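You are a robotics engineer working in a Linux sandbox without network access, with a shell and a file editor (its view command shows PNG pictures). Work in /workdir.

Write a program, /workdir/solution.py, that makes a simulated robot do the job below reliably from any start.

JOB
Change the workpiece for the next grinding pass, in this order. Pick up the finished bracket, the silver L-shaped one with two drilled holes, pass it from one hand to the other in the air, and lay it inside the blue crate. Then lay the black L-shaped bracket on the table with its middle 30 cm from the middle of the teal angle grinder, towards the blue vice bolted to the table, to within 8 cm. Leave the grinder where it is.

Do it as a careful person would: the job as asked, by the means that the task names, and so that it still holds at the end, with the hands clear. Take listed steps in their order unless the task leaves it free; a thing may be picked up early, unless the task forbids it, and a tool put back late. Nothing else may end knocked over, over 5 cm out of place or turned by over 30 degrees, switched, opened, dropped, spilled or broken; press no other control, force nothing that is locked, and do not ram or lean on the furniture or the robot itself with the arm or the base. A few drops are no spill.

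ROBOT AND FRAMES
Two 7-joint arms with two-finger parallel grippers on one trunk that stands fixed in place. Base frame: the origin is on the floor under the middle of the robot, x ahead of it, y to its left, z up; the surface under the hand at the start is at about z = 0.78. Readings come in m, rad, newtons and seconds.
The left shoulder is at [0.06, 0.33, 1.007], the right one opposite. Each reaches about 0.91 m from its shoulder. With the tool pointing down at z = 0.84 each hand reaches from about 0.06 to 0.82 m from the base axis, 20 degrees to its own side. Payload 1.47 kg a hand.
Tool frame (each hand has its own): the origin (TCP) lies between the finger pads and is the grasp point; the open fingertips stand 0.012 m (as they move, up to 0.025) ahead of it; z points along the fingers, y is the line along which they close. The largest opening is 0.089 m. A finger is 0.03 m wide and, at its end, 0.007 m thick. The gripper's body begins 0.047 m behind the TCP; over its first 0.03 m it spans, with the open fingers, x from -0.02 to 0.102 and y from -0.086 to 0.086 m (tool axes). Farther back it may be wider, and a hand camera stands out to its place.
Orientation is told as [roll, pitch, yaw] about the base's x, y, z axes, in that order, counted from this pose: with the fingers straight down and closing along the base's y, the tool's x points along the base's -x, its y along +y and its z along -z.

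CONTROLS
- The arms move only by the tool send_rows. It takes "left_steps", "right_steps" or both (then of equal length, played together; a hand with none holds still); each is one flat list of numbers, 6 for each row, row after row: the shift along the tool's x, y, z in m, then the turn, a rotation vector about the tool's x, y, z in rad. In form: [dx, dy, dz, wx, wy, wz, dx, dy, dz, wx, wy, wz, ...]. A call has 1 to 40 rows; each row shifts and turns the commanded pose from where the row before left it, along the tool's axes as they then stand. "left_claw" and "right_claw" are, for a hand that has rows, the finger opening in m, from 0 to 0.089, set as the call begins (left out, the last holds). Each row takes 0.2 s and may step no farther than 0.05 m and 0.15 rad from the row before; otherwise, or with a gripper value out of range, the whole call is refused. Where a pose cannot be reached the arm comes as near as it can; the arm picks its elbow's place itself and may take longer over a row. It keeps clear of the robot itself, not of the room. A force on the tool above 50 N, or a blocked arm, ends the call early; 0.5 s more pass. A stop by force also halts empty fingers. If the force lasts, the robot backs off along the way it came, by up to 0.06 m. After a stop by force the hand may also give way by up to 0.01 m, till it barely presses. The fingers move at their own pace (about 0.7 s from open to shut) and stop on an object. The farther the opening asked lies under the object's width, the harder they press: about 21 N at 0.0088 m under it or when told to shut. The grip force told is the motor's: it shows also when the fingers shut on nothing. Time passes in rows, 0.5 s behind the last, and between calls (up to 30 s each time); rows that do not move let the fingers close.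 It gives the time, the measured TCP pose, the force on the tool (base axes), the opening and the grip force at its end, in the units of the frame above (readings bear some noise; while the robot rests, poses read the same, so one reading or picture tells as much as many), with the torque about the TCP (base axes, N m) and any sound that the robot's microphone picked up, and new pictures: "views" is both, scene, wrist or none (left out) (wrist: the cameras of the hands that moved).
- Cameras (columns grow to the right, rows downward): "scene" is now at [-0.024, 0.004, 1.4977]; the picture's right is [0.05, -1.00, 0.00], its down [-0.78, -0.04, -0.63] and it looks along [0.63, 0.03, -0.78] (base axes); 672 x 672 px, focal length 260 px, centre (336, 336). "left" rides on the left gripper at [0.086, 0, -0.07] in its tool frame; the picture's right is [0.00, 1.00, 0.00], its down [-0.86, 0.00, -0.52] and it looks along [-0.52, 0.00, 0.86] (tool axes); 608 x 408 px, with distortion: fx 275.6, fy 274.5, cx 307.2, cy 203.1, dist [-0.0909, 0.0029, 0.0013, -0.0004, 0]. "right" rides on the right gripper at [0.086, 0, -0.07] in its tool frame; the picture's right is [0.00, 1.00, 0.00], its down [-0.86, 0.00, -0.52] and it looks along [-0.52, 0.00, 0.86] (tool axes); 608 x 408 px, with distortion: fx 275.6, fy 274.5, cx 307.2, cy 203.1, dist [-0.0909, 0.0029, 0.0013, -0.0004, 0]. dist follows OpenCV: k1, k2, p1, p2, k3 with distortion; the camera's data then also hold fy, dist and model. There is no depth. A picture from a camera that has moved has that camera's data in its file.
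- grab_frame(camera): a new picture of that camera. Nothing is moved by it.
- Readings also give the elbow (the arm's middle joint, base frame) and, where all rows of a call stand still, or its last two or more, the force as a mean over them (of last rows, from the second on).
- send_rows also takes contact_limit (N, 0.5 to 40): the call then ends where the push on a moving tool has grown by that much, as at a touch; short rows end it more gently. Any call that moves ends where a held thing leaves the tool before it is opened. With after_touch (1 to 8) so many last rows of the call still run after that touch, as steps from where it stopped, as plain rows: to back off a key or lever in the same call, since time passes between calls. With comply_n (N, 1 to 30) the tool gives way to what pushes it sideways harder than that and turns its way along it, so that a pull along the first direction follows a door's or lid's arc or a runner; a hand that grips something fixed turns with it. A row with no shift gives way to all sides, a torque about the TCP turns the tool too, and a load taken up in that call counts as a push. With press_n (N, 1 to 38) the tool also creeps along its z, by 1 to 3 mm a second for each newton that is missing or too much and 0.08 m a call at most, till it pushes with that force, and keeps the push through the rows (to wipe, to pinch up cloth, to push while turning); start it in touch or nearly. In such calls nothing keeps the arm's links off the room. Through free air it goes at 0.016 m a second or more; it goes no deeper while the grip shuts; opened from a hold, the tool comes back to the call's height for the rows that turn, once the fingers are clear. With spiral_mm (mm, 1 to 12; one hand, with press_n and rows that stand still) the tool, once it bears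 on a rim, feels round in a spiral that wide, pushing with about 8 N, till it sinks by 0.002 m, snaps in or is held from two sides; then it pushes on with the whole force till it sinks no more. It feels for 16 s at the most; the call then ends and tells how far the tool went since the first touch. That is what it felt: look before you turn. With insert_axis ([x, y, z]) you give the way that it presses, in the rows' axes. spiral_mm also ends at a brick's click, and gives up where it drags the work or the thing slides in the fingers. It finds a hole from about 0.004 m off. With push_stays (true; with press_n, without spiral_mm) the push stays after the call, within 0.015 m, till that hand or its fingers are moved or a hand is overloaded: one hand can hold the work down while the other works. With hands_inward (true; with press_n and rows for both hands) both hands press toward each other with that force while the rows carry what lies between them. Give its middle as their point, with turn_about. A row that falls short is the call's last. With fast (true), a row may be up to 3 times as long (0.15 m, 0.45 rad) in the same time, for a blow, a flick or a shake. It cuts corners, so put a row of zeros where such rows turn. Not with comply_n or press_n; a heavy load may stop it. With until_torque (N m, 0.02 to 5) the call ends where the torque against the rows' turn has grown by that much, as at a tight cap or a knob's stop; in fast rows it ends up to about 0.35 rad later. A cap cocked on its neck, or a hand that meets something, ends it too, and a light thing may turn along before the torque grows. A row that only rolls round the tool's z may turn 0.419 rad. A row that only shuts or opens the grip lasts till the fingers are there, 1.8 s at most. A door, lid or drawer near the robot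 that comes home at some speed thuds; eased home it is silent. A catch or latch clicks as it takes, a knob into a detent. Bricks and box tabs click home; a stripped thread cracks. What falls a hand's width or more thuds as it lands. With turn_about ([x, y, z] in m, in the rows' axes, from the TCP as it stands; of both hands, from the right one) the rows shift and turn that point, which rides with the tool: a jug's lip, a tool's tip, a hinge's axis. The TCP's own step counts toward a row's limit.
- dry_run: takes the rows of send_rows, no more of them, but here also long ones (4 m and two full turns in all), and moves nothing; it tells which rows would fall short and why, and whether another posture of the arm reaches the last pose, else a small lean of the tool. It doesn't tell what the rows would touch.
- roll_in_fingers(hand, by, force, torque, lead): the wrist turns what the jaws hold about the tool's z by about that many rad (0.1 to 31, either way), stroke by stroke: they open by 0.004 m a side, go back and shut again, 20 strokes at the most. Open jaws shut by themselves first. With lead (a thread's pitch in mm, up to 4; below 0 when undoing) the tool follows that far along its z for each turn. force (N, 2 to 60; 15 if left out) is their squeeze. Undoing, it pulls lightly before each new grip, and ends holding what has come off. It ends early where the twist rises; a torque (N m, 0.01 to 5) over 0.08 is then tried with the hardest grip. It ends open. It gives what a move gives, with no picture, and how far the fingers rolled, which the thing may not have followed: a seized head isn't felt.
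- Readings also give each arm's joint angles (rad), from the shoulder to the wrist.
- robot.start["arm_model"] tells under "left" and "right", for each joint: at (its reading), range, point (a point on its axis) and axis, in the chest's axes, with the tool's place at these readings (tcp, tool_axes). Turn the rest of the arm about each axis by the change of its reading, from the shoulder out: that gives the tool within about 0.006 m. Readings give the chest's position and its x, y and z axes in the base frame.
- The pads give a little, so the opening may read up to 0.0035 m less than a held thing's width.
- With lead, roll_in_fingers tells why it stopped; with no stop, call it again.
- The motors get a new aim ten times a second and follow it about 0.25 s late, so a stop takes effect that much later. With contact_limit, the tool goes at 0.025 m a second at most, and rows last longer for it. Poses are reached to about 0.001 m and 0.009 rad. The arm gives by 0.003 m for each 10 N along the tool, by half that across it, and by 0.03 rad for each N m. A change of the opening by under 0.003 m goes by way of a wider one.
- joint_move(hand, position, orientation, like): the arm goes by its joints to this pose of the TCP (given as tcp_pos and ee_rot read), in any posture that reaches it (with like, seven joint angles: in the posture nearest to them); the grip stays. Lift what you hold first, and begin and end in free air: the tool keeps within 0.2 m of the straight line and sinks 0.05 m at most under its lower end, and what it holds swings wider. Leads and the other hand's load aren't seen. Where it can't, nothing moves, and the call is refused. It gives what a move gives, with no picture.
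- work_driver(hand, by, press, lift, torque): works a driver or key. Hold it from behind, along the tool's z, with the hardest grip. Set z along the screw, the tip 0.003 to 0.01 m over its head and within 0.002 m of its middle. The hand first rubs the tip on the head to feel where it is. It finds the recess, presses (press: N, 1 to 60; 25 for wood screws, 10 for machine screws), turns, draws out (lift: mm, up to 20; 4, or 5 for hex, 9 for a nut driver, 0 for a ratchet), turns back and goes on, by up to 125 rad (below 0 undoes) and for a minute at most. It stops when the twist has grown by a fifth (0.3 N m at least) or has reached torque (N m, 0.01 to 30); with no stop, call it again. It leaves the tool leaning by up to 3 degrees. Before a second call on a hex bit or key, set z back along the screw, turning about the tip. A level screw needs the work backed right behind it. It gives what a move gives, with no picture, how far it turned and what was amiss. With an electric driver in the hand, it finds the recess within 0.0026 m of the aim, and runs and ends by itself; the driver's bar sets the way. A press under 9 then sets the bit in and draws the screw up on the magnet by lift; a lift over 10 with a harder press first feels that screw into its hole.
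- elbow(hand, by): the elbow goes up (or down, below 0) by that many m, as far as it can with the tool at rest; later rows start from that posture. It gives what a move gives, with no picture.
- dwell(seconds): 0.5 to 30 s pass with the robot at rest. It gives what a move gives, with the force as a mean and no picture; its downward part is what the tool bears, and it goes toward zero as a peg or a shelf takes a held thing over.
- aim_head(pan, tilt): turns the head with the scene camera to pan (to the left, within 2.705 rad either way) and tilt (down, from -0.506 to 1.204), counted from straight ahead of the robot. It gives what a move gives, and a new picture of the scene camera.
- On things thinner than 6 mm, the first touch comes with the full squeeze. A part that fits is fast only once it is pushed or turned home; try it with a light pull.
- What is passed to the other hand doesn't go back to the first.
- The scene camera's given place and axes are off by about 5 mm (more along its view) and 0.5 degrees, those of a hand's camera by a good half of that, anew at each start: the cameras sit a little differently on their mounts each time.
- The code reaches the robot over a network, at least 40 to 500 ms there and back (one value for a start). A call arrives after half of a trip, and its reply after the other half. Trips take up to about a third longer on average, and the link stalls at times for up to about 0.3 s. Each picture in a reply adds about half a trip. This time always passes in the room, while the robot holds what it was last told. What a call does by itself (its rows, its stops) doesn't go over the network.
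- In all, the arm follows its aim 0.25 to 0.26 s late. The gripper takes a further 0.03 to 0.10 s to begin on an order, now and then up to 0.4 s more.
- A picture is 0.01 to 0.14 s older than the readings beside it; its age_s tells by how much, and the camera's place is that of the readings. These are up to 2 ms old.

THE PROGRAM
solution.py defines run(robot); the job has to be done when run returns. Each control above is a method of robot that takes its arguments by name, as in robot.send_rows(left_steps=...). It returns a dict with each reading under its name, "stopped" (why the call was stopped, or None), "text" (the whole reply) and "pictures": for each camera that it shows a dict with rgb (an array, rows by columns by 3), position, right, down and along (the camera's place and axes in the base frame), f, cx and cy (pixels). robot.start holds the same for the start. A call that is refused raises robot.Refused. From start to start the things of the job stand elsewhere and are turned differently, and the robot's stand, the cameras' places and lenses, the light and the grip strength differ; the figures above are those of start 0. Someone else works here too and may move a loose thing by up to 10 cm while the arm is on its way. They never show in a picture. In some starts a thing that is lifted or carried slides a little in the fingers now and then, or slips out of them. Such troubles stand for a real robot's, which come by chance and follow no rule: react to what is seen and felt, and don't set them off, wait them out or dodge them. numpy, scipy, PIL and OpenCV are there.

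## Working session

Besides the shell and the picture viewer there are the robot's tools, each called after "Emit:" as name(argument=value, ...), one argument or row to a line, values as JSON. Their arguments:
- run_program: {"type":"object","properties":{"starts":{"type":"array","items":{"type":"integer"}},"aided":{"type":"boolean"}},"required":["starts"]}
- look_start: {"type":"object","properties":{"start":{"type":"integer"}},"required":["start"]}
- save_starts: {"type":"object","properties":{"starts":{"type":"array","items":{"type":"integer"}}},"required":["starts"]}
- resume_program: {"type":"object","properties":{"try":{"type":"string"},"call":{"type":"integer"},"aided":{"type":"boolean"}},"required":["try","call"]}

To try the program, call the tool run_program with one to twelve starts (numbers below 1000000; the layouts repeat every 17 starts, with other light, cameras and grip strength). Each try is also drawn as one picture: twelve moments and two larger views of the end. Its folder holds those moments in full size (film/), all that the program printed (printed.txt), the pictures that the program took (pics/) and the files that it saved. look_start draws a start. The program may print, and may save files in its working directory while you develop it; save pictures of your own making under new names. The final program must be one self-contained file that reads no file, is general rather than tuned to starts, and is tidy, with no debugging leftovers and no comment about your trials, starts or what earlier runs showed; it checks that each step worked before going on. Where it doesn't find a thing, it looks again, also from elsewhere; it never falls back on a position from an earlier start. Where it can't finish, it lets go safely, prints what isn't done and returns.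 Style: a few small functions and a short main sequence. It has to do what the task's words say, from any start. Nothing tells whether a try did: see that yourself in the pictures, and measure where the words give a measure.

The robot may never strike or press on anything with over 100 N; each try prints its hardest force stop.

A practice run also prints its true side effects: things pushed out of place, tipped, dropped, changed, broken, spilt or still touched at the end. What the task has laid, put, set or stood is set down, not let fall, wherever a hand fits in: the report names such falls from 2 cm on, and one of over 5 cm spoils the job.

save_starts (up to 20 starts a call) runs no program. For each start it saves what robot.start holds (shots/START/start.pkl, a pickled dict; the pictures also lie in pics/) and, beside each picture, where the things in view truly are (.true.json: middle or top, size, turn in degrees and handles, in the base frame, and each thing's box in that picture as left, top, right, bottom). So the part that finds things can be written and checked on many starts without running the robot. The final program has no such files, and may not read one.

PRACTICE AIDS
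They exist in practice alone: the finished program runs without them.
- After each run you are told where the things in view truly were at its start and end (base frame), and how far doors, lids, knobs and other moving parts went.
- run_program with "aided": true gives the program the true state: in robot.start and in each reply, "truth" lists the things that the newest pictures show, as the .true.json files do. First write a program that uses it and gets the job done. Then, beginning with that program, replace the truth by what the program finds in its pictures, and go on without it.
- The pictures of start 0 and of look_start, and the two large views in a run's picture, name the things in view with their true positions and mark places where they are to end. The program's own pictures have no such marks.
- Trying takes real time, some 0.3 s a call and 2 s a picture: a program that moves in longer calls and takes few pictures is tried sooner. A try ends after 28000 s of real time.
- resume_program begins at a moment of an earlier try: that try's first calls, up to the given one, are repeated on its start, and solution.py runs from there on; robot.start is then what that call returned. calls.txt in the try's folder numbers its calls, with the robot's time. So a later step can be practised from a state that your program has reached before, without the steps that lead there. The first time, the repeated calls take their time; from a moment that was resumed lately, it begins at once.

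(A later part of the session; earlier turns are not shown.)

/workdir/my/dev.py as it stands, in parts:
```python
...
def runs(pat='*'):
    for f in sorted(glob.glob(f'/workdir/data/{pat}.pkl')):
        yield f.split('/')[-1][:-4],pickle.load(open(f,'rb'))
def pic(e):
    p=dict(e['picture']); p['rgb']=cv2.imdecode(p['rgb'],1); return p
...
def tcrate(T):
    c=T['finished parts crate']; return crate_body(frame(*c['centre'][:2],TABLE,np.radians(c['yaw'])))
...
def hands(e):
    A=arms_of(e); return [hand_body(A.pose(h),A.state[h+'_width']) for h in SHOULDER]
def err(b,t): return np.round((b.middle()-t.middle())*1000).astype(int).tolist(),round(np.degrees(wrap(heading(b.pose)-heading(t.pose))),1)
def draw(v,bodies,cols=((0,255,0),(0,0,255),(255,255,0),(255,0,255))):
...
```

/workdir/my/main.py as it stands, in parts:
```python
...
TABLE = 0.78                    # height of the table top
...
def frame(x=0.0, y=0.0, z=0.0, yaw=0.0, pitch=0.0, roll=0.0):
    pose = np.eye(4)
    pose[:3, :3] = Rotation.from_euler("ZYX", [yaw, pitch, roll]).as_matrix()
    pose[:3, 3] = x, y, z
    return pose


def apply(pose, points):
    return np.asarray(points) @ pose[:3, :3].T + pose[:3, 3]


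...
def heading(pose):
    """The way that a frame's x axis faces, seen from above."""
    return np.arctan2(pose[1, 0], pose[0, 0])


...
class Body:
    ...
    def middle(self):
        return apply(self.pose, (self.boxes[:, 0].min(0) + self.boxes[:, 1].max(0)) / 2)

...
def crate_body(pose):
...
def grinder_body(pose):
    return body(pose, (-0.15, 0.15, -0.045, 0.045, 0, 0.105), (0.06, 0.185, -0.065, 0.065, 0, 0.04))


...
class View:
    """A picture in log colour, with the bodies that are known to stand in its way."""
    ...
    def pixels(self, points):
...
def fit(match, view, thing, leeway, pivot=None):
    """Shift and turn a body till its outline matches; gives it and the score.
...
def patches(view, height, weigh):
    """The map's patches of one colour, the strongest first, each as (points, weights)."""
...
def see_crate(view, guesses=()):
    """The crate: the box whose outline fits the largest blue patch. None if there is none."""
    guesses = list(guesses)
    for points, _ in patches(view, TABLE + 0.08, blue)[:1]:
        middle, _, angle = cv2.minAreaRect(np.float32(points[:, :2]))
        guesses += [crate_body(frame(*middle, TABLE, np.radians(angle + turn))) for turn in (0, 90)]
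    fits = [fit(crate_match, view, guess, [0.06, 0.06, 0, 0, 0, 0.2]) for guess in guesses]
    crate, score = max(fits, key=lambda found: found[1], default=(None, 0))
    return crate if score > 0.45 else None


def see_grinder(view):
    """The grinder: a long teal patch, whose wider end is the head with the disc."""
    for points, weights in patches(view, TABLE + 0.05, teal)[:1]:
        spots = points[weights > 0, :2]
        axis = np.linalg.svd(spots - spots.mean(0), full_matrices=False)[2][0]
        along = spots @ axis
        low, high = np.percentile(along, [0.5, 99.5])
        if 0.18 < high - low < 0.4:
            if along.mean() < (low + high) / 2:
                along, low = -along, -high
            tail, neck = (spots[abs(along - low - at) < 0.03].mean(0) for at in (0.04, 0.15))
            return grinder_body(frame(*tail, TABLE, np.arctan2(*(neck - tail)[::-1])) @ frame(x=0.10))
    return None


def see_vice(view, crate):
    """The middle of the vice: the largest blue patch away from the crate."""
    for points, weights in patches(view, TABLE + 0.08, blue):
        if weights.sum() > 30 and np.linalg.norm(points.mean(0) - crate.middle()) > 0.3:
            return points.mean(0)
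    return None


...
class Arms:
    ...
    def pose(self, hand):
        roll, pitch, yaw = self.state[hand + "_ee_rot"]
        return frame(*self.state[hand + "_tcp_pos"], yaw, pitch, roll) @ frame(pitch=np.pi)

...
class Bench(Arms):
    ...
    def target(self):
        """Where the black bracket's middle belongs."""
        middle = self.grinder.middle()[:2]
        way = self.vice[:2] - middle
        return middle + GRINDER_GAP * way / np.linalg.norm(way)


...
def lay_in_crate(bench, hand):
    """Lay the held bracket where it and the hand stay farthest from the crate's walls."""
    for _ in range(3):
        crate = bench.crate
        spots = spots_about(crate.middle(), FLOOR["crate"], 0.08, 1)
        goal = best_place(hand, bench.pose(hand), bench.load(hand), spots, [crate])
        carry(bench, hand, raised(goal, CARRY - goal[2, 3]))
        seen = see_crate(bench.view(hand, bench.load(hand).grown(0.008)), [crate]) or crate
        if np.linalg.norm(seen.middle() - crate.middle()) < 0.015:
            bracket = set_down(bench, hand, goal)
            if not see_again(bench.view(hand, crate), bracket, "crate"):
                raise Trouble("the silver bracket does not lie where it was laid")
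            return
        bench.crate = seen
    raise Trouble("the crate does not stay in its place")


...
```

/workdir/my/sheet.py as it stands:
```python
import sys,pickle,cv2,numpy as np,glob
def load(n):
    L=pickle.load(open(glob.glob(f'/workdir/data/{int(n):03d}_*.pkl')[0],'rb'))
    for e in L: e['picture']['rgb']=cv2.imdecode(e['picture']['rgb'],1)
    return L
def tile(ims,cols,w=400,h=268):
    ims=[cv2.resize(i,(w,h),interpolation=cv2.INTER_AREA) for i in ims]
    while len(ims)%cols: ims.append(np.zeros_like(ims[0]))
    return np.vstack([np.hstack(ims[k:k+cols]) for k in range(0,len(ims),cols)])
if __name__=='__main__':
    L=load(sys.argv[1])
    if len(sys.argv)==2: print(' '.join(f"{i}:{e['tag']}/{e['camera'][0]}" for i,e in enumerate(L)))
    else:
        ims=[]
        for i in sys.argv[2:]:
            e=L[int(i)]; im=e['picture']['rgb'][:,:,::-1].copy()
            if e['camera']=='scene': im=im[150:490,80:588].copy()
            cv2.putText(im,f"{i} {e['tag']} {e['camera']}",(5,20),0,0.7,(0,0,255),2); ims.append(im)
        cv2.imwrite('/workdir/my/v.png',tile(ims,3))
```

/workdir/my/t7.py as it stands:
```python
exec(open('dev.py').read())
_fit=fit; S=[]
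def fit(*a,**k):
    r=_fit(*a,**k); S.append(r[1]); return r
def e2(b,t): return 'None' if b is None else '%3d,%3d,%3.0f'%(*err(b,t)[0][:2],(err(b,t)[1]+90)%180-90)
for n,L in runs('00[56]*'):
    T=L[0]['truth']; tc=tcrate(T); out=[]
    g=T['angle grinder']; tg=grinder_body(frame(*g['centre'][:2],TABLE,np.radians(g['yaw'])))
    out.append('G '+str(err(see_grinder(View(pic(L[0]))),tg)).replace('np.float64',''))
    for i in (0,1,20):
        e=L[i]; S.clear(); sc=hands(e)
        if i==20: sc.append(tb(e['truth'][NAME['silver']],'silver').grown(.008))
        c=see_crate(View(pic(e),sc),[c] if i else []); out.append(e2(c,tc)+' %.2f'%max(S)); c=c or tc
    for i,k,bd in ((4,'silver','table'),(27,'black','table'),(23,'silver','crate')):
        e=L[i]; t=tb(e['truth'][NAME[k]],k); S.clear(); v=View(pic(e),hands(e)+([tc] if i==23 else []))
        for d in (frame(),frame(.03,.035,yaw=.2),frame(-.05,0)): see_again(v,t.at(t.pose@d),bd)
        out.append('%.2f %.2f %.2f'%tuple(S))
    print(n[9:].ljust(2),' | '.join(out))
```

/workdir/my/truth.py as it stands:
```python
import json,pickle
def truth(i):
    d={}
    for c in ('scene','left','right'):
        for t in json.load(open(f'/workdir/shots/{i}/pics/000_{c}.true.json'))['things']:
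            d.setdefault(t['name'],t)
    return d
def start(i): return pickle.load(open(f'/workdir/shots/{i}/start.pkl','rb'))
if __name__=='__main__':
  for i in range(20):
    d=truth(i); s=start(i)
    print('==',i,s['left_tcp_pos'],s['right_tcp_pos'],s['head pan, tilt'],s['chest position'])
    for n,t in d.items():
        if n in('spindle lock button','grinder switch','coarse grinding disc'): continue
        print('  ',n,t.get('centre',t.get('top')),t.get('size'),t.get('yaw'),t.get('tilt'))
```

View /workdir/start0/pics/000_scene.png

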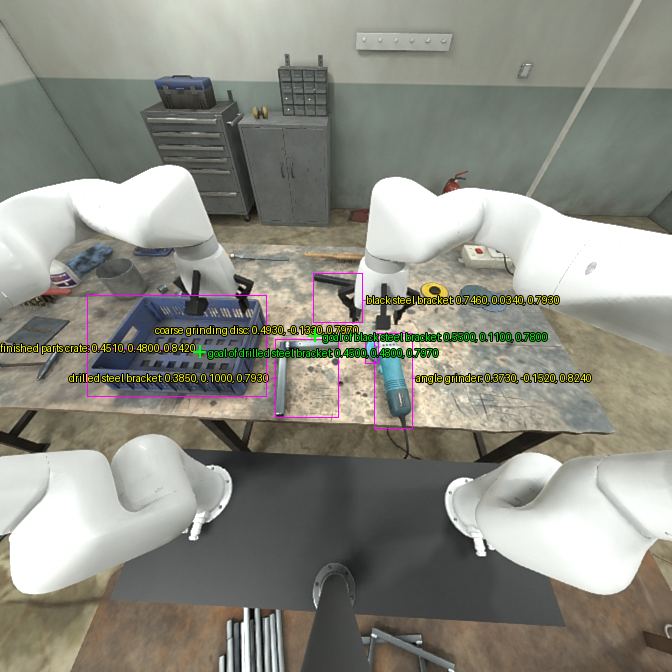

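```bash
cd /workdir; cat my/main.py my/spy.py > solution.py; ls runs/006_start1; cat runs/006_start1/trace.txt | cut -c1-220 | head -70
```

```text
calls.txt
film
film.png
pics
printed.txt
solution.py
trace.txt
  3.4 survey joint r n0 p[ 0.099 -0.76   1.14 ] hd-63 w0.0889 g0 fz-0.5 j[-1.4 -0.1 -0.   1.7 -0.   1.6 -0.4]  
  6.9 survey joint l n0 p[0.1  0.76 1.14] hd63 w0.0888 g0 fz-0.2 j[-1.5 -0.1 -0.   1.7  0.   1.6 -0.4]  
  10.7 crate joint l n0 p[0.401 0.38  1.15 ] hd-0 w0.0888 g0 fz-1.0 j[-0.2 -0.7 -0.   2.2  0.1  1.3 -0.2]  
  15.2 view_silver joint r n0 p[0.389 0.091 1.027] hd7 w0.0889 g0 fz-0.1 j[ 0.8  0.2  0.1  1.6 -0.   1.3  0.8]  
  16.3 view_silver send_ r n2 p[0.389 0.093 0.978] hd7 w0.0889 g0 fz0.4 j[ 0.8  0.2  0.1  1.7 -0.   1.2  0.8]  
  19.7 low_silver send_ r n7 p[0.388 0.092 0.857] hd7 w0.0548 g0 fz0.3 j[ 0.9  0.3  0.   1.9 -0.   0.9  0.8]  
  22.6 low_silver send_ r n6 p[0.388 0.093 0.807] hd7 w0.0548 g0 fz0.4 j[ 0.9  0.4  0.   2.  -0.   0.8  0.8]  
  23.9 low_silver send_ r n1 p[0.388 0.093 0.807] hd7 w0.0247 g26 fz1.1 j[ 0.9  0.4  0.   2.  -0.   0.8  0.8] in hand [-64.  84.  14.] tilt 1  
  25.4 lift send_ r n4 p[0.387 0.092 0.866] hd7 w0.0247 g26 fz-4.3 j[ 0.9  0.3  0.   1.9 -0.   0.9  0.8] in hand [-63.  85.  14.] tilt 1  
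  30.8 lift send_ r n21 p[4.52e-01 1.00e-03 1.04e+00] hd-0 w0.0247 g26 fz-5.9 j[ 0.6  0.  -0.3  2.4  1.8  1.4 -0.8] in hand [-63.  84.  14.] tilt 90  
  34.6 pass send_ l n13 p[0.415 0.156 1.04 ] hd-0 w0.0888 g0 fz0.0 j[ 0.2 -0.1 -0.5  2.5  1.4  1.7 -0.9]  
  37.0 pass send_ l n5 p[0.412 0.073 1.04 ] hd0 w0.0546 g0 fz-0.4 j[ 0.4 -0.1 -0.3  2.5  1.6  1.5 -0.9]  
  39.9 pass send_ l n5 p[0.415 0.025 1.04 ] hd0 w0.0546 g0 fz-0.3 j[ 0.4 -0.1 -0.2  2.5  1.7  1.4 -0.9]  
  41.1 pass send_ l n1 p[0.416 0.025 1.04 ] hd-0 w0.0252 g25 fz1.4 j[ 0.4 -0.1 -0.2  2.5  1.7  1.4 -0.9] in hand [-27. -84.  10.] tilt 90  
  42.7 pass send_ r n1 p[4.510e-01 1.000e-03 1.041e+00] hd-0 w0.0546 g0 fz-0.1 j[ 0.6  0.  -0.3  2.4  1.8  1.4 -0.8]  
  44.2 pass send_ r n4 p[ 0.452 -0.06   1.04 ] hd-0 w0.0546 g0 fz0.0 j[ 0.5  0.  -0.4  2.4  1.6  1.5 -0.8]  
  47.0 pass send_ r n7 p[ 0.452 -0.299  1.068] hd-0 w0.0546 g0 fz-0.1 j[ 0.3 -0.2 -0.6  2.1  0.6  1.5 -0.4]  
  51.8 passed send_ l n13 p[0.414 0.023 1.002] hd0 w0.0249 g26 fz-0.8 j[ 0.4 -0.   0.3  2.   0.   1.2  0.7] in hand [-27. -84.  11.] tilt 178  
  58.4 tocrate send_ l n12 p[0.439 0.376 0.994] hd70 w0.0249 g26 fz-0.7 j[-0.1 -0.3 -0.1  2.3 -0.   1.2  1.1] in hand [-27. -84.  21.] tilt 175  
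  66.8 tocrate send_ l n19 p[0.44 0.38 0.83] hd70 w0.0249 g26 fz-0.4 j[-0.1 -0.1 -0.1  2.5 -0.   0.6  1.1] in hand [-28. -85.  22.] tilt 180 stopped in row 19 (left hand): touch {'stopped in row 19 (left hand)': "the for
  68.8 tocrate send_ l n1 p[0.439 0.38  0.828] hd70 w0.0416 g0 fz0.0 j[-0.1 -0.  -0.1  2.5 -0.   0.6  1.1]  
  71.1 tocrate send_ l n8 p[0.439 0.375 1.012] hd70 w0.0416 g0 fz-0.7 j[-0.1 -0.3 -0.   2.2 -0.   1.2  1.1]  
  72.5 incrate send_ l n1 p[0.44  0.375 1.012] hd70 w0.0888 g0 fz0.5 j[-0.1 -0.3 -0.   2.2 -0.   1.2  1.1]  
  73.6 after_silver send_ l n1 p[0.44  0.375 1.05 ] hd70 w0.0888 g0 fz-0.6 j[-0.1 -0.3 -0.   2.1 -0.   1.3  1.1]  
  76.3 after_silver joint l n0 p[0.1  0.76 1.14] hd63 w0.0888 g0 fz0.3 j[-1.5 -0.1 -0.   1.7  0.   1.6 -0.4]  
  78.1 after_silver send_ r n1 p[ 0.452 -0.3    1.068] hd-0 w0.0885 g0 fz0.1 j[ 0.3 -0.2 -0.6  2.1  0.6  1.5 -0.4]  
  81.0 after_silver joint r n0 p[ 0.099 -0.76   1.14 ] hd-63 w0.0885 g0 fz0.2 j[-1.5 -0.1 -0.   1.7  0.   1.6 -0.4]  
  84.3 view_black joint r n0 p[ 0.685 -0.105  1.027] hd30 w0.0885 g0 fz0.6 j[ 0.3  0.6  0.   1.1  0.   1.3 -0.2]  
  85.4 view_black send_ r n2 p[ 0.69  -0.103  0.978] hd30 w0.0885 g0 fz0.0 j[ 0.3  0.6  0.   1.2  0.   1.2 -0.2]  
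  88.0 low_black send_ r n7 p[ 0.706 -0.093  0.859] hd30 w0.0550 g0 fz-0.1 j[ 0.3  0.8  0.   1.3  0.   0.9 -0.2]  
  91.1 low_black send_ r n5 p[ 0.705 -0.094  0.809] hd30 w0.0550 g0 fz-0.4 j[ 0.3  0.8  0.   1.4 -0.   0.8 -0.2]  
  92.3 low_black send_ r n1 p[ 0.705 -0.094  0.81 ] hd30 w0.0247 g26 fz0.4 j[ 0.3  0.8  0.   1.4 -0.   0.8 -0.2] in hand [ 44. -87.  24.] tilt 1  
  95.8 carry_black send_ r n9 p[ 0.692 -0.102  0.98 ] hd30 w0.0247 g26 fz-4.3 j[ 0.3  0.6  0.   1.2 -0.   1.2 -0.2] in hand [ 44. -87.  24.] tilt 1  
  98.4 carry_black send_ r n6 p[ 0.564 -0.068  0.97 ] hd69 w0.0247 g26 fz-5.7 j[ 0.2  0.2  0.2  1.8  0.1  1.  -0.8] in hand [ 44. -88.  25.] tilt 0  
  106.0 carry_black send_ r n17 p[ 0.565 -0.067  0.81 ] hd71 w0.0247 g26 fz1.5 j[ 0.3  0.5  0.2  1.9  0.1  0.6 -0.8] in hand [ 44. -88.  25.] tilt 1  
  108.2 carry_black send_ r n1 p[ 0.564 -0.067  0.811] hd71 w0.0414 g0 fz-0.4 j[ 0.3  0.5  0.2  1.9  0.1  0.6 -0.8]  
  110.5 carry_black send_ r n8 p[ 0.564 -0.069  1.009] hd70 w0.0414 g0 fz-0.8 j[ 0.3  0.2  0.2  1.7  0.1  1.1 -0.8]  
  111.8 end send_ r n1 p[ 0.565 -0.069  1.029] hd70 w0.0885 g0 fz0.8 j[ 0.3  0.2  0.2  1.6  0.1  1.2 -0.8]  
  115.7 end joint r n0 p[ 0.101 -0.76   1.14 ] hd-63 w0.0885 g0 fz0.2 j[-1.5 -0.1  0.   1.7  0.   1.6 -0.4]  
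```

Emit:
run_program(
  starts=[20,21,22],
  aided=true,
)

```text
start 20: the program ran to its end; ended at 188 s after 58 calls; force stops 0; side effects: none; picture: runs/007_start20/film.png
truly, at the start (base frame, m): drilled steel bracket middle [0.3, 0.039, 0.793], turned 80.0 degrees; finished parts crate middle [0.401, 0.43, 0.842], turned -90.0 degrees; black steel bracket middle [0.729, 0.179, 0.793], turned -10.0 degrees; work table top [0.6, 0.0, 0.78], turned -90.0 degrees; spindle lock button middle [0.426, -0.195, 0.87], slid to -0.0 (shut 0.0, open 0.004); grinder switch middle [0.339, -0.166, 0.832], slid to -0.0 (shut 0.0, open 0.01); angle grinder middle [0.323, -0.202, 0.824], turned 9.0 degrees; tube offcut middle [0.655, 0.6, 0.792], turned 10.0 degrees; coarse grinding disc middle [0.443, -0.183, 0.797], turned 9.0 degrees; spigot tube middle [0.71, 0.535, 0.79], turned 7.0 degrees; tube offcut middle [0.7, 0.685, 0.792], turned -30.0 degrees
truly, at the end (base frame, m): drilled steel bracket middle [0.452, 0.426, 0.807], turned -50.0 degrees; finished parts crate middle [0.401, 0.43, 0.842], turned -90.0 degrees; black steel bracket middle [0.525, 0.07, 0.793], turned -101.0 degrees; work table top [0.6, 0.0, 0.78], turned -90.0 degrees
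truly, parts that move: spindle lock button slides from 0 (shut) to 4 (open) mm: -0 at the start, -0 to -0 on the way, -0 at the end; grinder switch slides from 0 (shut) to 10 (open) mm: -0 at the start, -0 to -0 on the way, -0 at the end
Done.

start 21: the program ran to its end; ended at 161 s after 58 calls; force stops 0; side effects: none; picture: runs/007_start21/film.png
truly, at the start (base frame, m): drilled steel bracket middle [0.335, 0.05, 0.793], turned -83.0 degrees; finished parts crate middle [0.401, 0.43, 0.842], turned -90.0 degrees; black steel bracket middle [0.78, -0.011, 0.793], turned -90.0 degrees; work table top [0.6, 0.0, 0.78], turned -90.0 degrees; spindle lock button middle [0.426, -0.195, 0.87], slid to -0.0 (shut 0.0, open 0.004); grinder switch middle [0.339, -0.166, 0.832], slid to -0.0 (shut 0.0, open 0.01); angle grinder middle [0.323, -0.202, 0.824], turned 9.0 degrees; coarse grinding disc middle [0.443, -0.183, 0.797], turned 9.0 degrees; tube offcut middle [0.655, 0.6, 0.792], turned 10.0 degrees
truly, at the end (base frame, m): drilled steel bracket middle [0.341, 0.434, 0.808], turned 150.0 degrees; finished parts crate middle [0.401, 0.43, 0.842], turned -90.0 degrees; black steel bracket middle [0.521, 0.058, 0.793], turned -160.0 degrees; work table top [0.6, 0.0, 0.78], turned -90.0 degrees
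truly, parts that move: spindle lock button slides from 0 (shut) to 4 (open) mm: -0 at the start, -0 to -0 on the way, -0 at the end; grinder switch slides from 0 (shut) to 10 (open) mm: -0 at the start, -0 to -0 on the way, -0 at the end
solution.py:314: RuntimeWarning: All-NaN slice encountered
  return np.nanmedian(view.colours(tops)[..., 0]) - np.nanmedian(view.colours(around)[..., 0])
Done.

start 22: the program ran to its end; ended at 172 s after 63 calls; force stops 0; side effects: none; picture: runs/007_start22/film.png
truly, at the start (base frame, m): drilled steel bracket middle [0.335, 0.05, 0.793], turned -83.0 degrees; finished parts crate middle [0.401, 0.43, 0.842], turned -90.0 degrees; black steel bracket middle [0.719, 0.243, 0.793], turned 64.0 degrees; work table top [0.6, 0.0, 0.78], turned -90.0 degrees; spindle lock button middle [0.426, -0.195, 0.87], slid to -0.0 (shut 0.0, open 0.004); grinder switch middle [0.339, -0.166, 0.832], slid to -0.0 (shut 0.0, open 0.01); angle grinder middle [0.323, -0.202, 0.824], turned 9.0 degrees; coarse grinding disc middle [0.443, -0.183, 0.797], turned 9.0 degrees; tube offcut middle [0.655, 0.6, 0.792], turned 10.0 degrees; spigot tube middle [0.71, 0.535, 0.79], turned 7.0 degrees; tube offcut middle [0.7, 0.685, 0.792], turned -30.0 degrees
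truly, at the end (base frame, m): drilled steel bracket middle [0.348, 0.435, 0.808], turned 160.0 degrees; finished parts crate middle [0.401, 0.43, 0.842], turned -90.0 degrees; black steel bracket middle [0.522, 0.051, 0.793], turned 75.0 degrees; work table top [0.6, 0.0, 0.78], turned -90.0 degrees
truly, parts that move: spindle lock button slides from 0 (shut) to 4 (open) mm: -0 at the start, -0 to -0 on the way, -0 at the end; grinder switch slides from 0 (shut) to 10 (open) mm: -0 at the start, -0 to -0 on the way, -0 at the end
solution.py:314: RuntimeWarning: All-NaN slice encountered
  return np.nanmedian(view.colours(tops)[..., 0]) - np.nanmedian(view.colours(around)[..., 0])
REFUSED it found no way there; nothing moved
Done.
```

View /workdir/runs/007_start22/film.png

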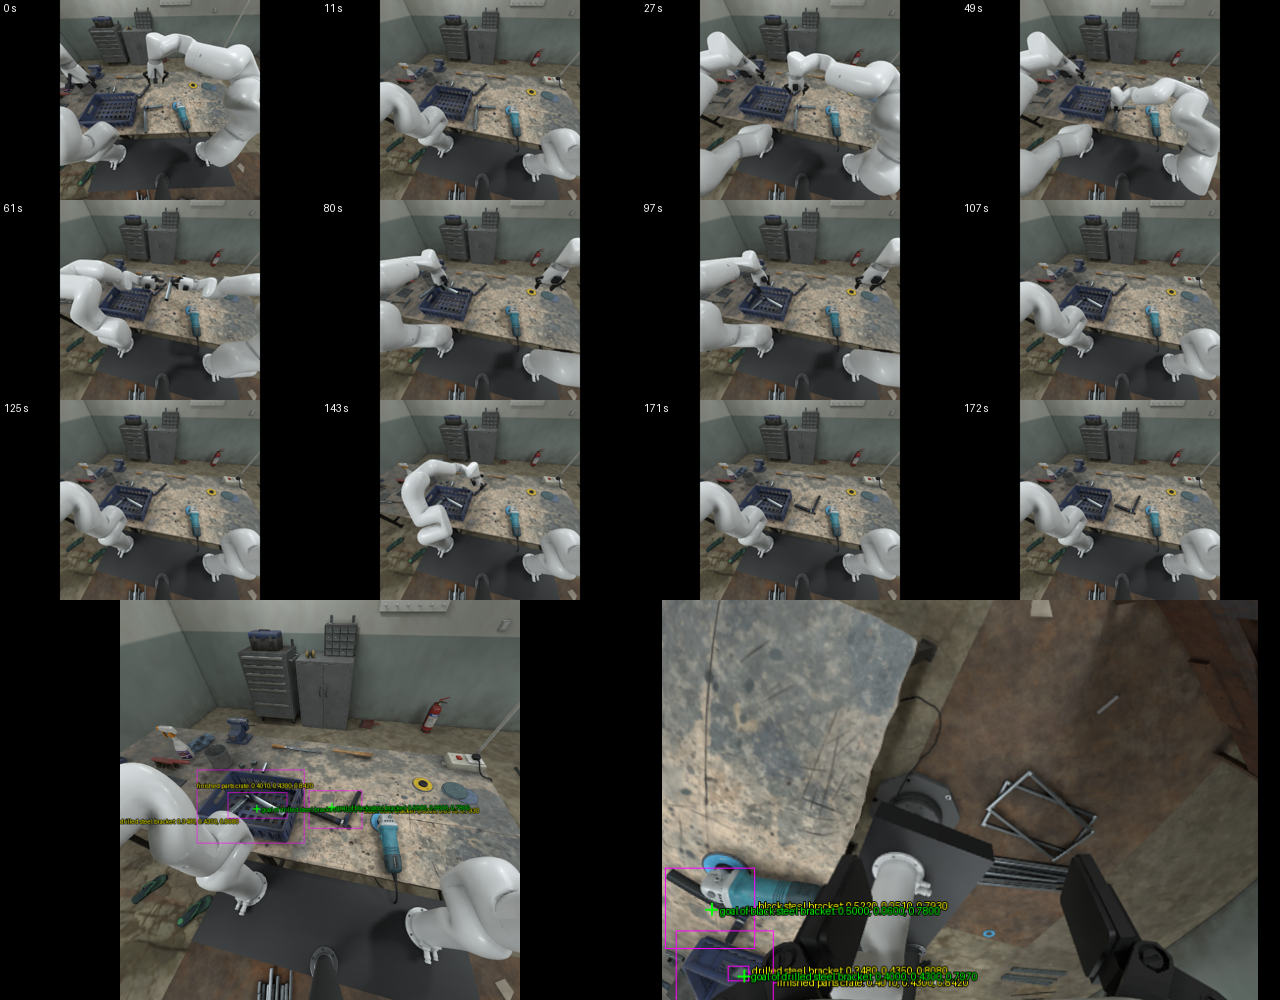

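```bash
cd /workdir; cut -c1-170 runs/007_start22/trace.txt
```

```text
  4.1  joint l n0 p[0.1  0.76 1.14] hd63 w0.0888 g0 fz0.4 j[-1.4 -0.1 -0.1  1.7 -0.   1.6 -0.4]  
  4.9  send_ l n1 p[0.1  0.76 1.14] hd63 w0.0888 g0 fz0.2 j[-1.4 -0.1 -0.1  1.7 -0.   1.6 -0.4]  
  8.6  joint r n0 p[ 0.1  -0.76  1.14] hd-63 w0.0887 g0 fz0.0 j[-1.5 -0.1 -0.   1.7  0.   1.6 -0.4]  
  9.4  send_ r n1 p[ 0.1  -0.76  1.14] hd-63 w0.0887 g0 fz0.2 j[-1.5 -0.1 -0.   1.7  0.   1.6 -0.4]  
  20.3  joint l n0 p[0.402 0.42  1.14 ] hd0 w0.0888 g0 fz-0.2 j[-0.3 -0.7 -0.   2.3  0.1  1.2 -0.4]  
  26.9  joint r n0 p[0.391 0.133 1.037] hd7 w0.0887 g0 fz0.3 j[ 0.9  0.3  0.   1.4 -0.   1.4  0.8]  
  27.9  send_ r n2 p[0.392 0.132 0.996] hd7 w0.0887 g0 fz0.1 j[ 0.9  0.3  0.   1.5 -0.   1.3  0.8]  
  43.4  send_ r n13 p[0.384 0.141 0.868] hd7 w0.0887 g0 fz-0.3 j[ 0.9  0.4  0.1  1.8 -0.   0.9  0.9]  
  45.0  send_ r n1 p[0.384 0.142 0.868] hd7 w0.0547 g0 fz0.3 j[ 0.9  0.4  0.1  1.8 -0.   0.9  0.9]  
  48.0  send_ r n7 p[0.382 0.139 0.807] hd6 w0.0547 g0 fz-0.3 j[ 0.9  0.5  0.   1.8 -0.   0.8  0.9]  
  49.4  send_ r n1 p[0.382 0.139 0.807] hd6 w0.0249 g27 fz0.4 j[ 0.9  0.5  0.1  1.8 -0.   0.8  0.9] in hand [-57.  84.  13.] tilt 1  
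  55.5  send_ r n27 p[0.515 0.026 1.051] hd-0 w0.0249 g28 fz-6.6 j[ 0.3  0.2  0.   2.1  1.8  1.4 -0.8] in hand [-58.  85.  22.] tilt 90  
  57.6  send_ l n7 p[0.472 0.164 1.181] hd0 w0.0888 g0 fz0.3 j[-0.1 -0.2  0.1  1.8  0.8  1.5 -0. ]  
  61.1  send_ l n10 p[0.479 0.116 1.051] hd-1 w0.0547 g0 fz-0.3 j[-0.   0.1 -0.1  2.3  1.5  1.7 -0.8]  
  64.0  send_ l n6 p[0.479 0.058 1.05 ] hd-1 w0.0547 g0 fz0.2 j[ 0.1  0.1  0.   2.3  1.6  1.5 -0.8]  
  65.2  send_ l n1 p[0.479 0.058 1.05 ] hd-0 w0.0252 g29 fz-1.2 j[ 0.1  0.1  0.   2.3  1.6  1.5 -0.8] in hand [-21. -84.  10.] tilt 91  
  66.2  send_ r n1 p[0.515 0.026 1.052] hd-0 w0.0549 g0 fz0.8 j[ 0.3  0.2  0.   2.1  1.8  1.4 -0.8]  
  67.6  send_ r n4 p[ 0.514 -0.043  1.052] hd-0 w0.0549 g0 fz0.4 j[ 0.2  0.2 -0.1  2.2  1.6  1.5 -0.8]  
  70.9  send_ r n13 p[ 0.481 -0.324  1.089] hd-0 w0.0890 g0 fz-0.5 j[ 0.1 -0.2 -0.1  1.9 -0.   1.4  0. ]  
  74.9  send_ l n13 p[0.479 0.058 1.011] hd0 w0.0247 g28 fz-0.3 j[ 0.2  0.1  0.3  1.8 -0.   1.2  0.6] in hand [-22. -85.  11.] tilt 178  
  80.1  send_ l n15 p[0.436 0.426 1.014] hd70 w0.0247 g28 fz0.2 j[-0.2 -0.3 -0.1  2.2 -0.   1.2  1. ] in hand [-22. -85.  11.] tilt 178  
  91.3  send_ l n21 p[0.435 0.426 0.825] hd70 w0.0247 g28 fz0.7 j[-0.2 -0.  -0.1  2.5 -0.   0.6  1. ] in hand [-22. -85.  17.] tilt 180 stopped in row 21 (left hand): tou
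  93.0  send_ l n1 p[0.435 0.426 0.823] hd70 w0.0415 g0 fz0.3 j[-0.2 -0.  -0.1  2.5 -0.   0.6  1. ]  
  95.4  send_ l n9 p[0.434 0.426 1.006] hd71 w0.0415 g0 fz0.1 j[-0.2 -0.3 -0.   2.2 -0.   1.2  1. ]  
  96.6  send_ l n1 p[0.434 0.426 1.006] hd71 w0.0883 g0 fz-0.5 j[-0.2 -0.3 -0.1  2.2 -0.   1.2  1. ]  
  98.4  send_ l n2 p[0.435 0.426 1.029] hd71 w0.0883 g0 fz0.4 j[-0.2 -0.3 -0.1  2.2 -0.   1.3  1. ]  
  100.9  joint l n0 p[0.1  0.76 1.14] hd63 w0.0883 g0 fz-0.4 j[-1.4 -0.1 -0.   1.7 -0.   1.6 -0.4]  
  101.7  send_ l n1 p[0.1  0.76 1.14] hd63 w0.0883 g0 fz-0.5 j[-1.4 -0.1 -0.   1.7 -0.   1.6 -0.4]  
  104.4  joint r n0 p[ 0.099 -0.76   1.14 ] hd-63 w0.0890 g0 fz0.6 j[-1.4 -0.1 -0.   1.7 -0.   1.6 -0.4]  
  105.1  send_ r n1 p[ 0.1  -0.76  1.14] hd-63 w0.0890 g0 fz0.2 j[-1.4 -0.1 -0.   1.7 -0.   1.6 -0.4]  
  114.4  joint l n0 p[0.66  0.201 1.14 ] hd-0 w0.0883 g0 fz0.7 j[-0.   0.2  0.3  1.5 -0.2  1.1  0.3]  
  124.7  joint l n0 p[0.101 0.76  1.14 ] hd63 w0.0883 g0 fz0.4 j[-1.5 -0.1 -0.   1.7 -0.   1.6 -0.4]  
  126.2  send_ l n1 p[0.1  0.76 1.14] hd63 w0.0883 g0 fz0.1 j[-1.5 -0.1 -0.   1.7 -0.   1.6 -0.4]  
  131.1  send_ l n21 p[0.663 0.17  1.046] hd-26 w0.0883 g0 fz0.0 j[-0.4  0.6  1.   1.3 -0.5  1.3  0.1]  
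  132.1  send_ l n2 p[0.669 0.171 1.006] hd-26 w0.0883 g0 fz0.2 j[-0.4  0.6  0.9  1.4 -0.5  1.2  0.1]  
  143.5  send_ l n15 p[0.639 0.185 0.868] hd-26 w0.0883 g0 fz-0.2 j[-0.5  0.6  0.9  1.8 -0.6  0.9  0.2]  
  145.1  send_ l n1 p[0.639 0.185 0.869] hd-25 w0.0544 g0 fz0.0 j[-0.5  0.6  0.9  1.8 -0.6  0.9  0.2]  
  148.1  send_ l n6 p[0.637 0.184 0.809] hd-26 w0.0544 g0 fz0.1 j[-0.5  0.7  0.8  1.8 -0.7  0.8  0.2]  
  149.3  send_ l n1 p[0.637 0.185 0.809] hd-26 w0.0247 g28 fz0.0 j[-0.5  0.7  0.8  1.8 -0.7  0.8  0.2] in hand [ 46. -88.  23.] tilt 1  
  154.0  send_ l n19 p[ 0.454 -0.021  0.967] hd-16 w0.0247 g28 fz-6.1 j[-0.3  0.2  1.2  2.  -0.4  1.   0.7] in hand [ 44. -87.  31.] tilt 1  
  161.2  send_ l n17 p[ 0.452 -0.02   0.816] hd-15 w0.0247 g28 fz-4.8 j[-0.1  0.5  0.9  2.1 -0.7  0.7  1. ] in hand [ 44. -87.  31.] tilt 1 stopped in row 17 (left hand):
  162.2  send_ l n1 p[ 0.453 -0.02   0.816] hd-15 w0.0413 g0 fz-0.1 j[-0.1  0.5  0.9  2.1 -0.7  0.7  1. ]  
  164.6  send_ l n9 p[ 0.486 -0.029  1.005] hd-16 w0.0413 g0 fz-0.6 j[-0.2  0.3  1.1  1.7 -0.4  1.1  0.7]  
  165.8  send_ l n1 p[ 0.486 -0.029  1.004] hd-16 w0.0887 g0 fz0.4 j[-0.2  0.3  1.1  1.7 -0.4  1.1  0.7]  
  166.8  send_ l n2 p[ 0.486 -0.03   1.031] hd-16 w0.0887 g0 fz0.3 j[-0.2  0.3  1.1  1.7 -0.4  1.2  0.7]  
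  169.3  joint l n0 p[0.099 0.76  1.141] hd63 w0.0887 g0 fz-0.3 j[-1.4 -0.1 -0.   1.7 -0.   1.6 -0.4]  
  170.1  send_ l n1 p[0.1  0.76 1.14] hd63 w0.0887 g0 fz0.7 j[-1.4 -0.1 -0.   1.7 -0.   1.6 -0.4]  
```

```bash
cd /workdir/my; cat > t8.py <<'E'
exec(open('dev.py').read())
ims=[]
for n,L in runs('00[567]*'):
    e=[e for e in L if e['camera']=='scene'][0]
    T=e['truth']; g=T['angle grinder']; G=frame(*g['centre'][:2],TABLE,np.radians(g['yaw']))
    v=View(pic(e))
    points,weights=patches(v,TABLE+0.05,teal)[0]
    s=apply(np.linalg.inv(G),points[weights>0])[:,:2]
    axis=np.linalg.svd(s-s.mean(0),full_matrices=False)[2][0]; axis*=np.sign(axis[0])
    lo,hi=np.percentile(s@axis,[.5,99.5])
    print(n,'mean',np.round(s.mean(0),3),'axis %.1f'%np.degrees(np.arctan2(axis[1],axis[0])),'lo hi %.3f %.3f'%(lo,hi),g['size'])
    if len(ims)<6:
        im=draw(v,[grinder_body(G)])
        for x,y in zip(*v.pixels(points[weights>0])): im[int(y),int(x)]=(0,0,255)
        c,r=[int(a[0]) for a in v.pixels(G[None,:3,3])]
        ims.append(np.hstack([im[r-70:r+60,c-45:c+45],v.camera['rgb'][r-70:r+60,c-45:c+45,::-1]]))
cv2.imwrite('v.png',tile(ims,3,450,325))
E
python t8.py
```

```text
005_start0 mean [0.021 0.021] axis 6.0 lo hi -0.112 0.151 [0.29, 0.076, 0.071]
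006_start1 mean [0.026 0.021] axis 5.6 lo hi -0.109 0.158 [0.29, 0.076, 0.071]
006_start10 mean [0.022 0.022] axis 5.3 lo hi -0.111 0.156 [0.29, 0.076, 0.071]
006_start11 mean [0.021 0.011] axis 5.1 lo hi -0.113 0.152 [0.29, 0.076, 0.071]
006_start12 mean [0.021 0.006] axis 5.3 lo hi -0.111 0.152 [0.29, 0.076, 0.071]
006_start2 mean [ 0.019 -0.003] axis 5.3 lo hi -0.120 0.155 [0.29, 0.076, 0.071]
006_start3 mean [0.018 0.013] axis 5.3 lo hi -0.119 0.152 [0.29, 0.076, 0.071]
006_start4 mean [0.014 0.008] axis 5.8 lo hi -0.118 0.147 [0.29, 0.076, 0.071]
006_start5 mean [0.013 0.017] axis 5.3 lo hi -0.119 0.146 [0.29, 0.076, 0.071]
006_start6 mean [0.025 0.011] axis 4.9 lo hi -0.110 0.156 [0.29, 0.076, 0.071]
006_start7 mean [0.019 0.003] axis 5.7 lo hi -0.115 0.149 [0.29, 0.076, 0.071]
006_start8 mean [0.019 0.012] axis 5.4 lo hi -0.115 0.151 [0.29, 0.076, 0.071]
006_start9 mean [0.019 0.024] axis 5.0 lo hi -0.112 0.150 [0.29, 0.076, 0.071]
007_start20 mean [0.028 0.017] axis 5.7 lo hi -0.106 0.163 [0.29, 0.076, 0.071]
007_start21 mean [0.02  0.009] axis 5.3 lo hi -0.115 0.151 [0.29, 0.076, 0.071]
007_start22 mean [ 0.023 -0.001] axis 5.6 lo hi -0.114 0.154 [0.29, 0.076, 0.071]
```

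View /workdir/my/v.png

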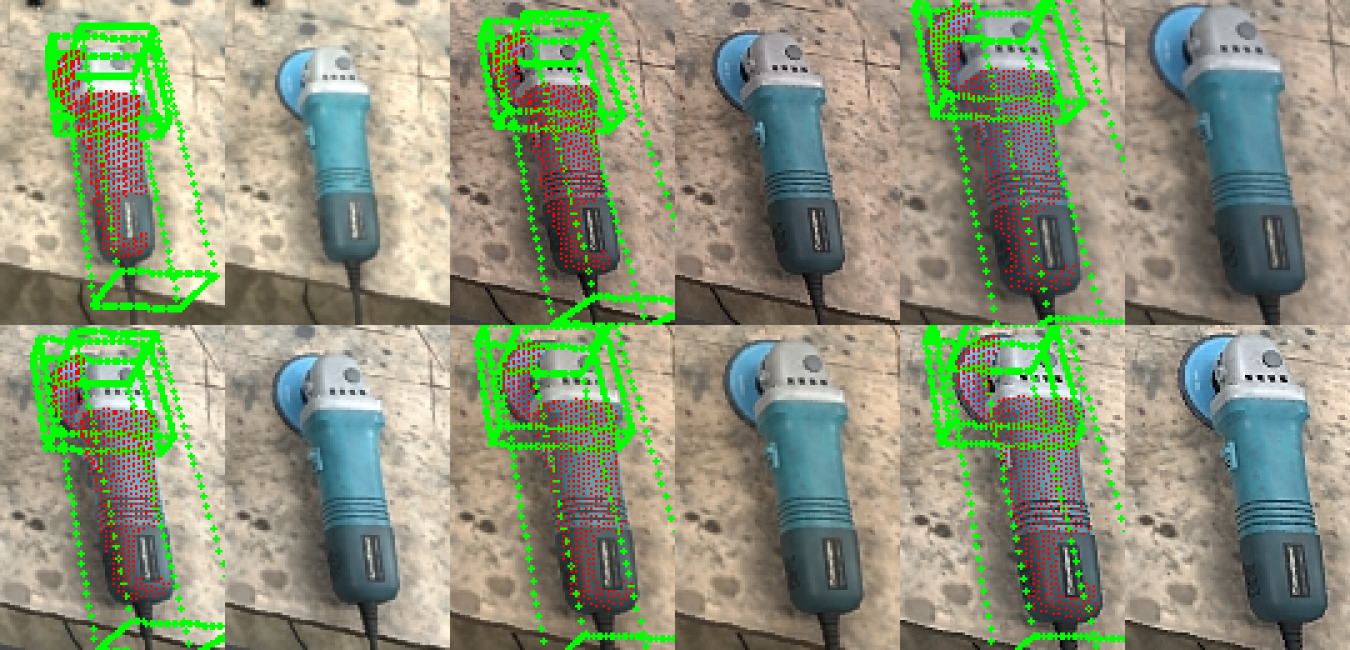

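```bash
cd /workdir/my; cat > t8.py <<'E'
exec(open('dev.py').read())
for n,L in runs('00[567]*'):
    e=[e for e in L if e['camera']=='scene'][0]
    T=e['truth']; g=T['angle grinder']; G=frame(*g['centre'][:2],TABLE,np.radians(g['yaw']))
    v=View(pic(e))
    points,weights=patches(v,TABLE+0.06,teal)[0]
    s=apply(np.linalg.inv(G),points)[:,:2]
    out='mean %s wmean %s'%(np.round(s.mean(0),3),np.round(np.average(s,0,weights),3))
    tc=tcrate(T)
    for e in (e,[e for e in L if e['camera']=='left'][0]):
        v=View(pic(e),hands(e))
        points,_=patches(v,TABLE+0.08,blue)[0]
        m,size,a=cv2.minAreaRect(np.float32(points[:,:2]))
        if size[0]<size[1]: a+=90; size=size[::-1]
        c,sc=fit(crate_match,v,tc,[.02,.02,0,0,0,.05])
        out+=' | %s %s %3.0f true-fit %.2f %s'%(np.round((m-tc.middle()[:2])*1000),np.round(size,2),(a-np.degrees(heading(tc.pose))+90)%180-90,sc,err(c,tc)[0][:2])
    print(n[9:].ljust(2),out)
E
python t8.py; python sheet.py 6 0 1 20
```

```text
0  mean [0.014 0.024] wmean [0.028 0.023] | [ 4. 20.] [0.46 0.36]   0 true-fit 0.53 [1, 13] | [-11.   5.] [0.44 0.33]   1 true-fit 0.66 [-1, 4]
1  mean [0.022 0.027] wmean [0.034 0.026] | [11. 25.] [0.45 0.35]   0 true-fit 0.60 [6, 15] | [-14.  -0.] [0.44 0.34]   0 true-fit 0.67 [-4, 1]
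10 mean [0.016 0.026] wmean [0.031 0.026] | [14. 30.] [0.45 0.36]   0 true-fit 0.62 [8, 18] | [-8.  2.] [0.44 0.32]   0 true-fit 0.63 [-1, 2]
11 mean [0.016 0.016] wmean [0.029 0.016] | [ 9. 10.] [0.45 0.35]   0 true-fit 0.51 [1, 0] | [-6. -2.] [0.44 0.33]   0 true-fit 0.67 [1, -3]
12 mean [0.017 0.011] wmean [0.031 0.009] | [14.  3.] [0.44 0.35]   0 true-fit 0.49 [-3, -7] | [-8.  5.] [0.44 0.33]   1 true-fit 0.63 [-1, 5]
2  mean [0.013 0.002] wmean [0.029 0.001] | [12. 15.] [0.46 0.37]   0 true-fit 0.63 [4, 4] | [-2.  5.] [0.44 0.33]  -1 true-fit 0.64 [4, 4]
3  mean [0.012 0.018] wmean [0.026 0.017] | [19. 20.] [0.46 0.38]   0 true-fit 0.58 [-1, 9] | [-9.  0.] [0.44 0.34]   0 true-fit 0.69 [-1, 0]
4  mean [0.009 0.012] wmean [0.025 0.012] | [4. 5.] [0.45 0.35]   0 true-fit 0.51 [-4, -3] | [-11.  -2.] [0.44 0.33]   0 true-fit 0.57 [-2, 1]
5  mean [0.007 0.022] wmean [0.024 0.021] | [ 4. 17.] [0.46 0.35]   0 true-fit 0.53 [-3, 7] | [-1.  2.] [0.43 0.34]   0 true-fit 0.59 [1, 2]
6  mean [0.019 0.016] wmean [0.033 0.016] | [17. 17.] [0.46 0.36]   0 true-fit 0.57 [9, 6] | [-11.   5.] [0.44 0.33]   0 true-fit 0.67 [-3, 3]
7  mean [0.014 0.007] wmean [0.028 0.007] | [ 6. -2.] [0.44 0.34]   0 true-fit 0.47 [-11, -11] | [-9.  2.] [0.44 0.33]   0 true-fit 0.67 [2, 3]
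8  mean [0.013 0.016] wmean [0.027 0.015] | [ 4. 15.] [0.46 0.35]   0 true-fit 0.53 [-5, 7] | [ -9. -18.] [0.47 0.34]   0 true-fit 0.67 [1, 1]
9  mean [0.015 0.029] wmean [0.029 0.028] | [ 9. 20.] [0.44 0.35]   0 true-fit 0.53 [3, 8] | [-1. -0.] [0.44 0.33]   0 true-fit 0.66 [3, -1]
20 mean [0.023 0.021] wmean [0.038 0.021] | [26. 22.] [0.45 0.38]   0 true-fit 0.56 [8, 12] | [-9.  0.] [0.45 0.34]   0 true-fit 0.66 [1, 0]
21 mean [0.015 0.014] wmean [0.029 0.014] | [ 6. 12.] [0.46 0.35]   0 true-fit 0.55 [1, 2] | [-6.  0.] [0.44 0.33]   0 true-fit 0.64 [0, 2]
22 mean [0.017 0.003] wmean [0.032 0.003] | [9. 0.] [0.45 0.35]   0 true-fit 0.51 [1, -10] | [42.  5.] [0.44 0.24]   2 true-fit 0.66 [-3, 1]
```

View /workdir/my/v.png

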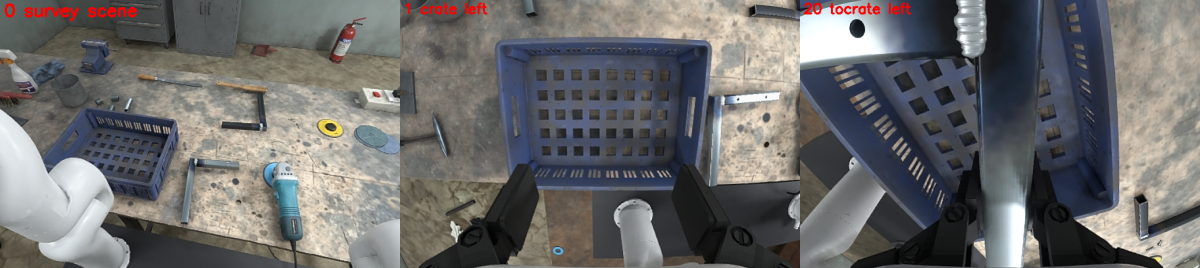

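```bash
cd /workdir/my; python - <<'E'
s=open('main.py').read()
def rep(a,b):
    global s
    assert s.count(a)==1,(s.count(a),a)
    s=s.replace(a,b)
rep('''        middle, _, angle = cv2.minAreaRect(np.float32(points[:, :2]))
        guesses += [crate_body(frame(*middle, TABLE, np.radians(angle + turn))) for turn in (0, 90)]
    fits = [fit(crate_match, view, guess, [0.06, 0.06, 0, 0, 0, 0.2]) for guess in guesses]
    crate, score = max(fits, key=lambda found: found[1], default=(None, 0))
    return crate if score > 0.45 else None
''','''        middle, (length, width), angle = cv2.minAreaRect(np.float32(points[:, :2]))
        guesses.append(crate_body(frame(*middle, TABLE, np.radians(angle + 90 * (length < width)))))
    fits = [fit(crate_match, view, guess, [0.05, 0.05, 0, 0, 0, 0.15]) for guess in guesses]
    crate, score = max(fits, key=lambda found: found[1], default=(None, 0))
    return crate if score > 0.38 else None
''')
a=s.index('def see_grinder'); b=s.index('def see_vice')
s=s[:a]+'''def see_grinder(view):
    """The grinder: a long teal patch, whose colour is strongest towards the disc."""
    for points, weights in patches(view, TABLE + 0.05, teal)[:1]:
        spots = points[:, :2] - points[:, :2].mean(0)
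        axis = np.linalg.svd(spots, full_matrices=False)[2][0]
        axis *= np.sign(weights @ spots @ axis)
        if 0.22 < np.ptp(spots @ axis) < 0.36:
            return grinder_body(frame(*points[:, :2].mean(0) - 0.02 * axis, TABLE, np.arctan2(*axis[::-1])))
    return None


'''+s[b:]
rep("middle = self.grinder.middle()[:2]","middle = self.grinder.pose[:2, 3]")
rep("np.linalg.norm(seen.middle() - crate.middle()) < 0.015","np.linalg.norm(seen.middle() - crate.middle()) < 0.03")
open('main.py','w').write(s)
E
python t7.py; cd ..; cat my/main.py my/spy.py > solution.py
```

```text
0  G ([-3, 21, 0], (6.0)) |   1, 12,  1 0.54 |  -1,  5,  0 0.66 |  -5, 16, -1 0.63 | 0.58 0.36 0.50 | 0.63 0.27 0.42 | 0.52 0.22 0.44
1  G ([3, 23, 0], (5.6)) |   6, 15,  0 0.60 |  -4,  1, -0 0.67 |   0,  5, -0 0.63 | 0.60 0.40 0.50 | 0.58 0.28 0.55 | 0.57 0.20 0.44
10 G ([-2, 22, 0], (5.2)) |   8, 18,  0 0.62 |   0,  1, -0 0.63 |  15,  4,  4 0.57 | 0.50 0.28 0.45 | 0.64 0.28 0.54 | 0.49 0.25 0.39
11 G ([-1, 12, 0], (5.0)) |   1,  0,  1 0.52 |   1, -3, -0 0.67 |   2,  8,  0 0.64 | 0.58 0.45 0.46 | 0.57 0.24 0.61 | 0.55 0.22 0.43
12 G ([0, 6, 0], (5.6)) |  -3, -7, -1 0.50 |  -1,  5,  0 0.63 |  -3, 15, -1 0.64 | 0.59 0.37 0.50 | 0.65 0.26 0.66 | 0.55 0.22 0.45
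2  G ([-1, -3, 0], (5.3)) |   4,  4,  1 0.64 |   4,  4,  0 0.64 |  -1, 24, -1 0.57 | 0.60 0.39 0.50 | 0.63 0.40 0.54 | 0.51 0.22 0.43
3  G ([-5, 13, 0], (5.4)) |  -1, 10,  1 0.59 |  -1,  0, -0 0.69 |  -4,  0, -0 0.63 | 0.54 0.26 0.46 | 0.65 0.38 0.56 | 0.52 0.23 0.40
4  G ([-8, 7, 0], (6.0)) |  -5, -3,  1 0.51 |  -3,  1, -0 0.57 |  -2, 15, -1 0.54 | 0.59 0.38 0.49 | 0.54 0.34 0.37 | 0.49 0.23 0.44
5  G ([-10, 16, 0], (5.3)) |  -3,  8,  0 0.53 |   0,  2, -0 0.59 |   0, 18, -2 0.50 | 0.61 0.39 0.51 | 0.54 0.28 0.51 | 0.50 0.22 0.44
6  G ([3, 12, 0], (5.2)) |   7,  6,  1 0.58 |  -3,  3,  0 0.67 |  -5,  1,  0 0.64 | 0.51 0.30 0.43 | 0.64 0.28 0.49 | 0.50 0.24 0.40
7  G ([-2, 3, 0], (5.8)) | -12,-11, -1 0.47 |   2,  3,  0 0.67 |   1, 12, -0 0.63 | 0.61 0.37 0.51 | 0.64 0.32 0.45 | 0.55 0.24 0.45
8  G ([-4, 12, 0], (5.4)) |  -4,  6,  1 0.54 |   0,  2,  0 0.67 |   0,  7,  0 0.64 | 0.62 0.37 0.51 | 0.66 0.28 0.42 | 0.56 0.23 0.44
9  G ([-5, 23, 0], (5.0)) |   4,  9,  1 0.53 |   3, -1,  0 0.66 |   1, 20, -1 0.63 | 0.59 0.40 0.48 | 0.63 0.37 0.32 | 0.53 0.24 0.46
```

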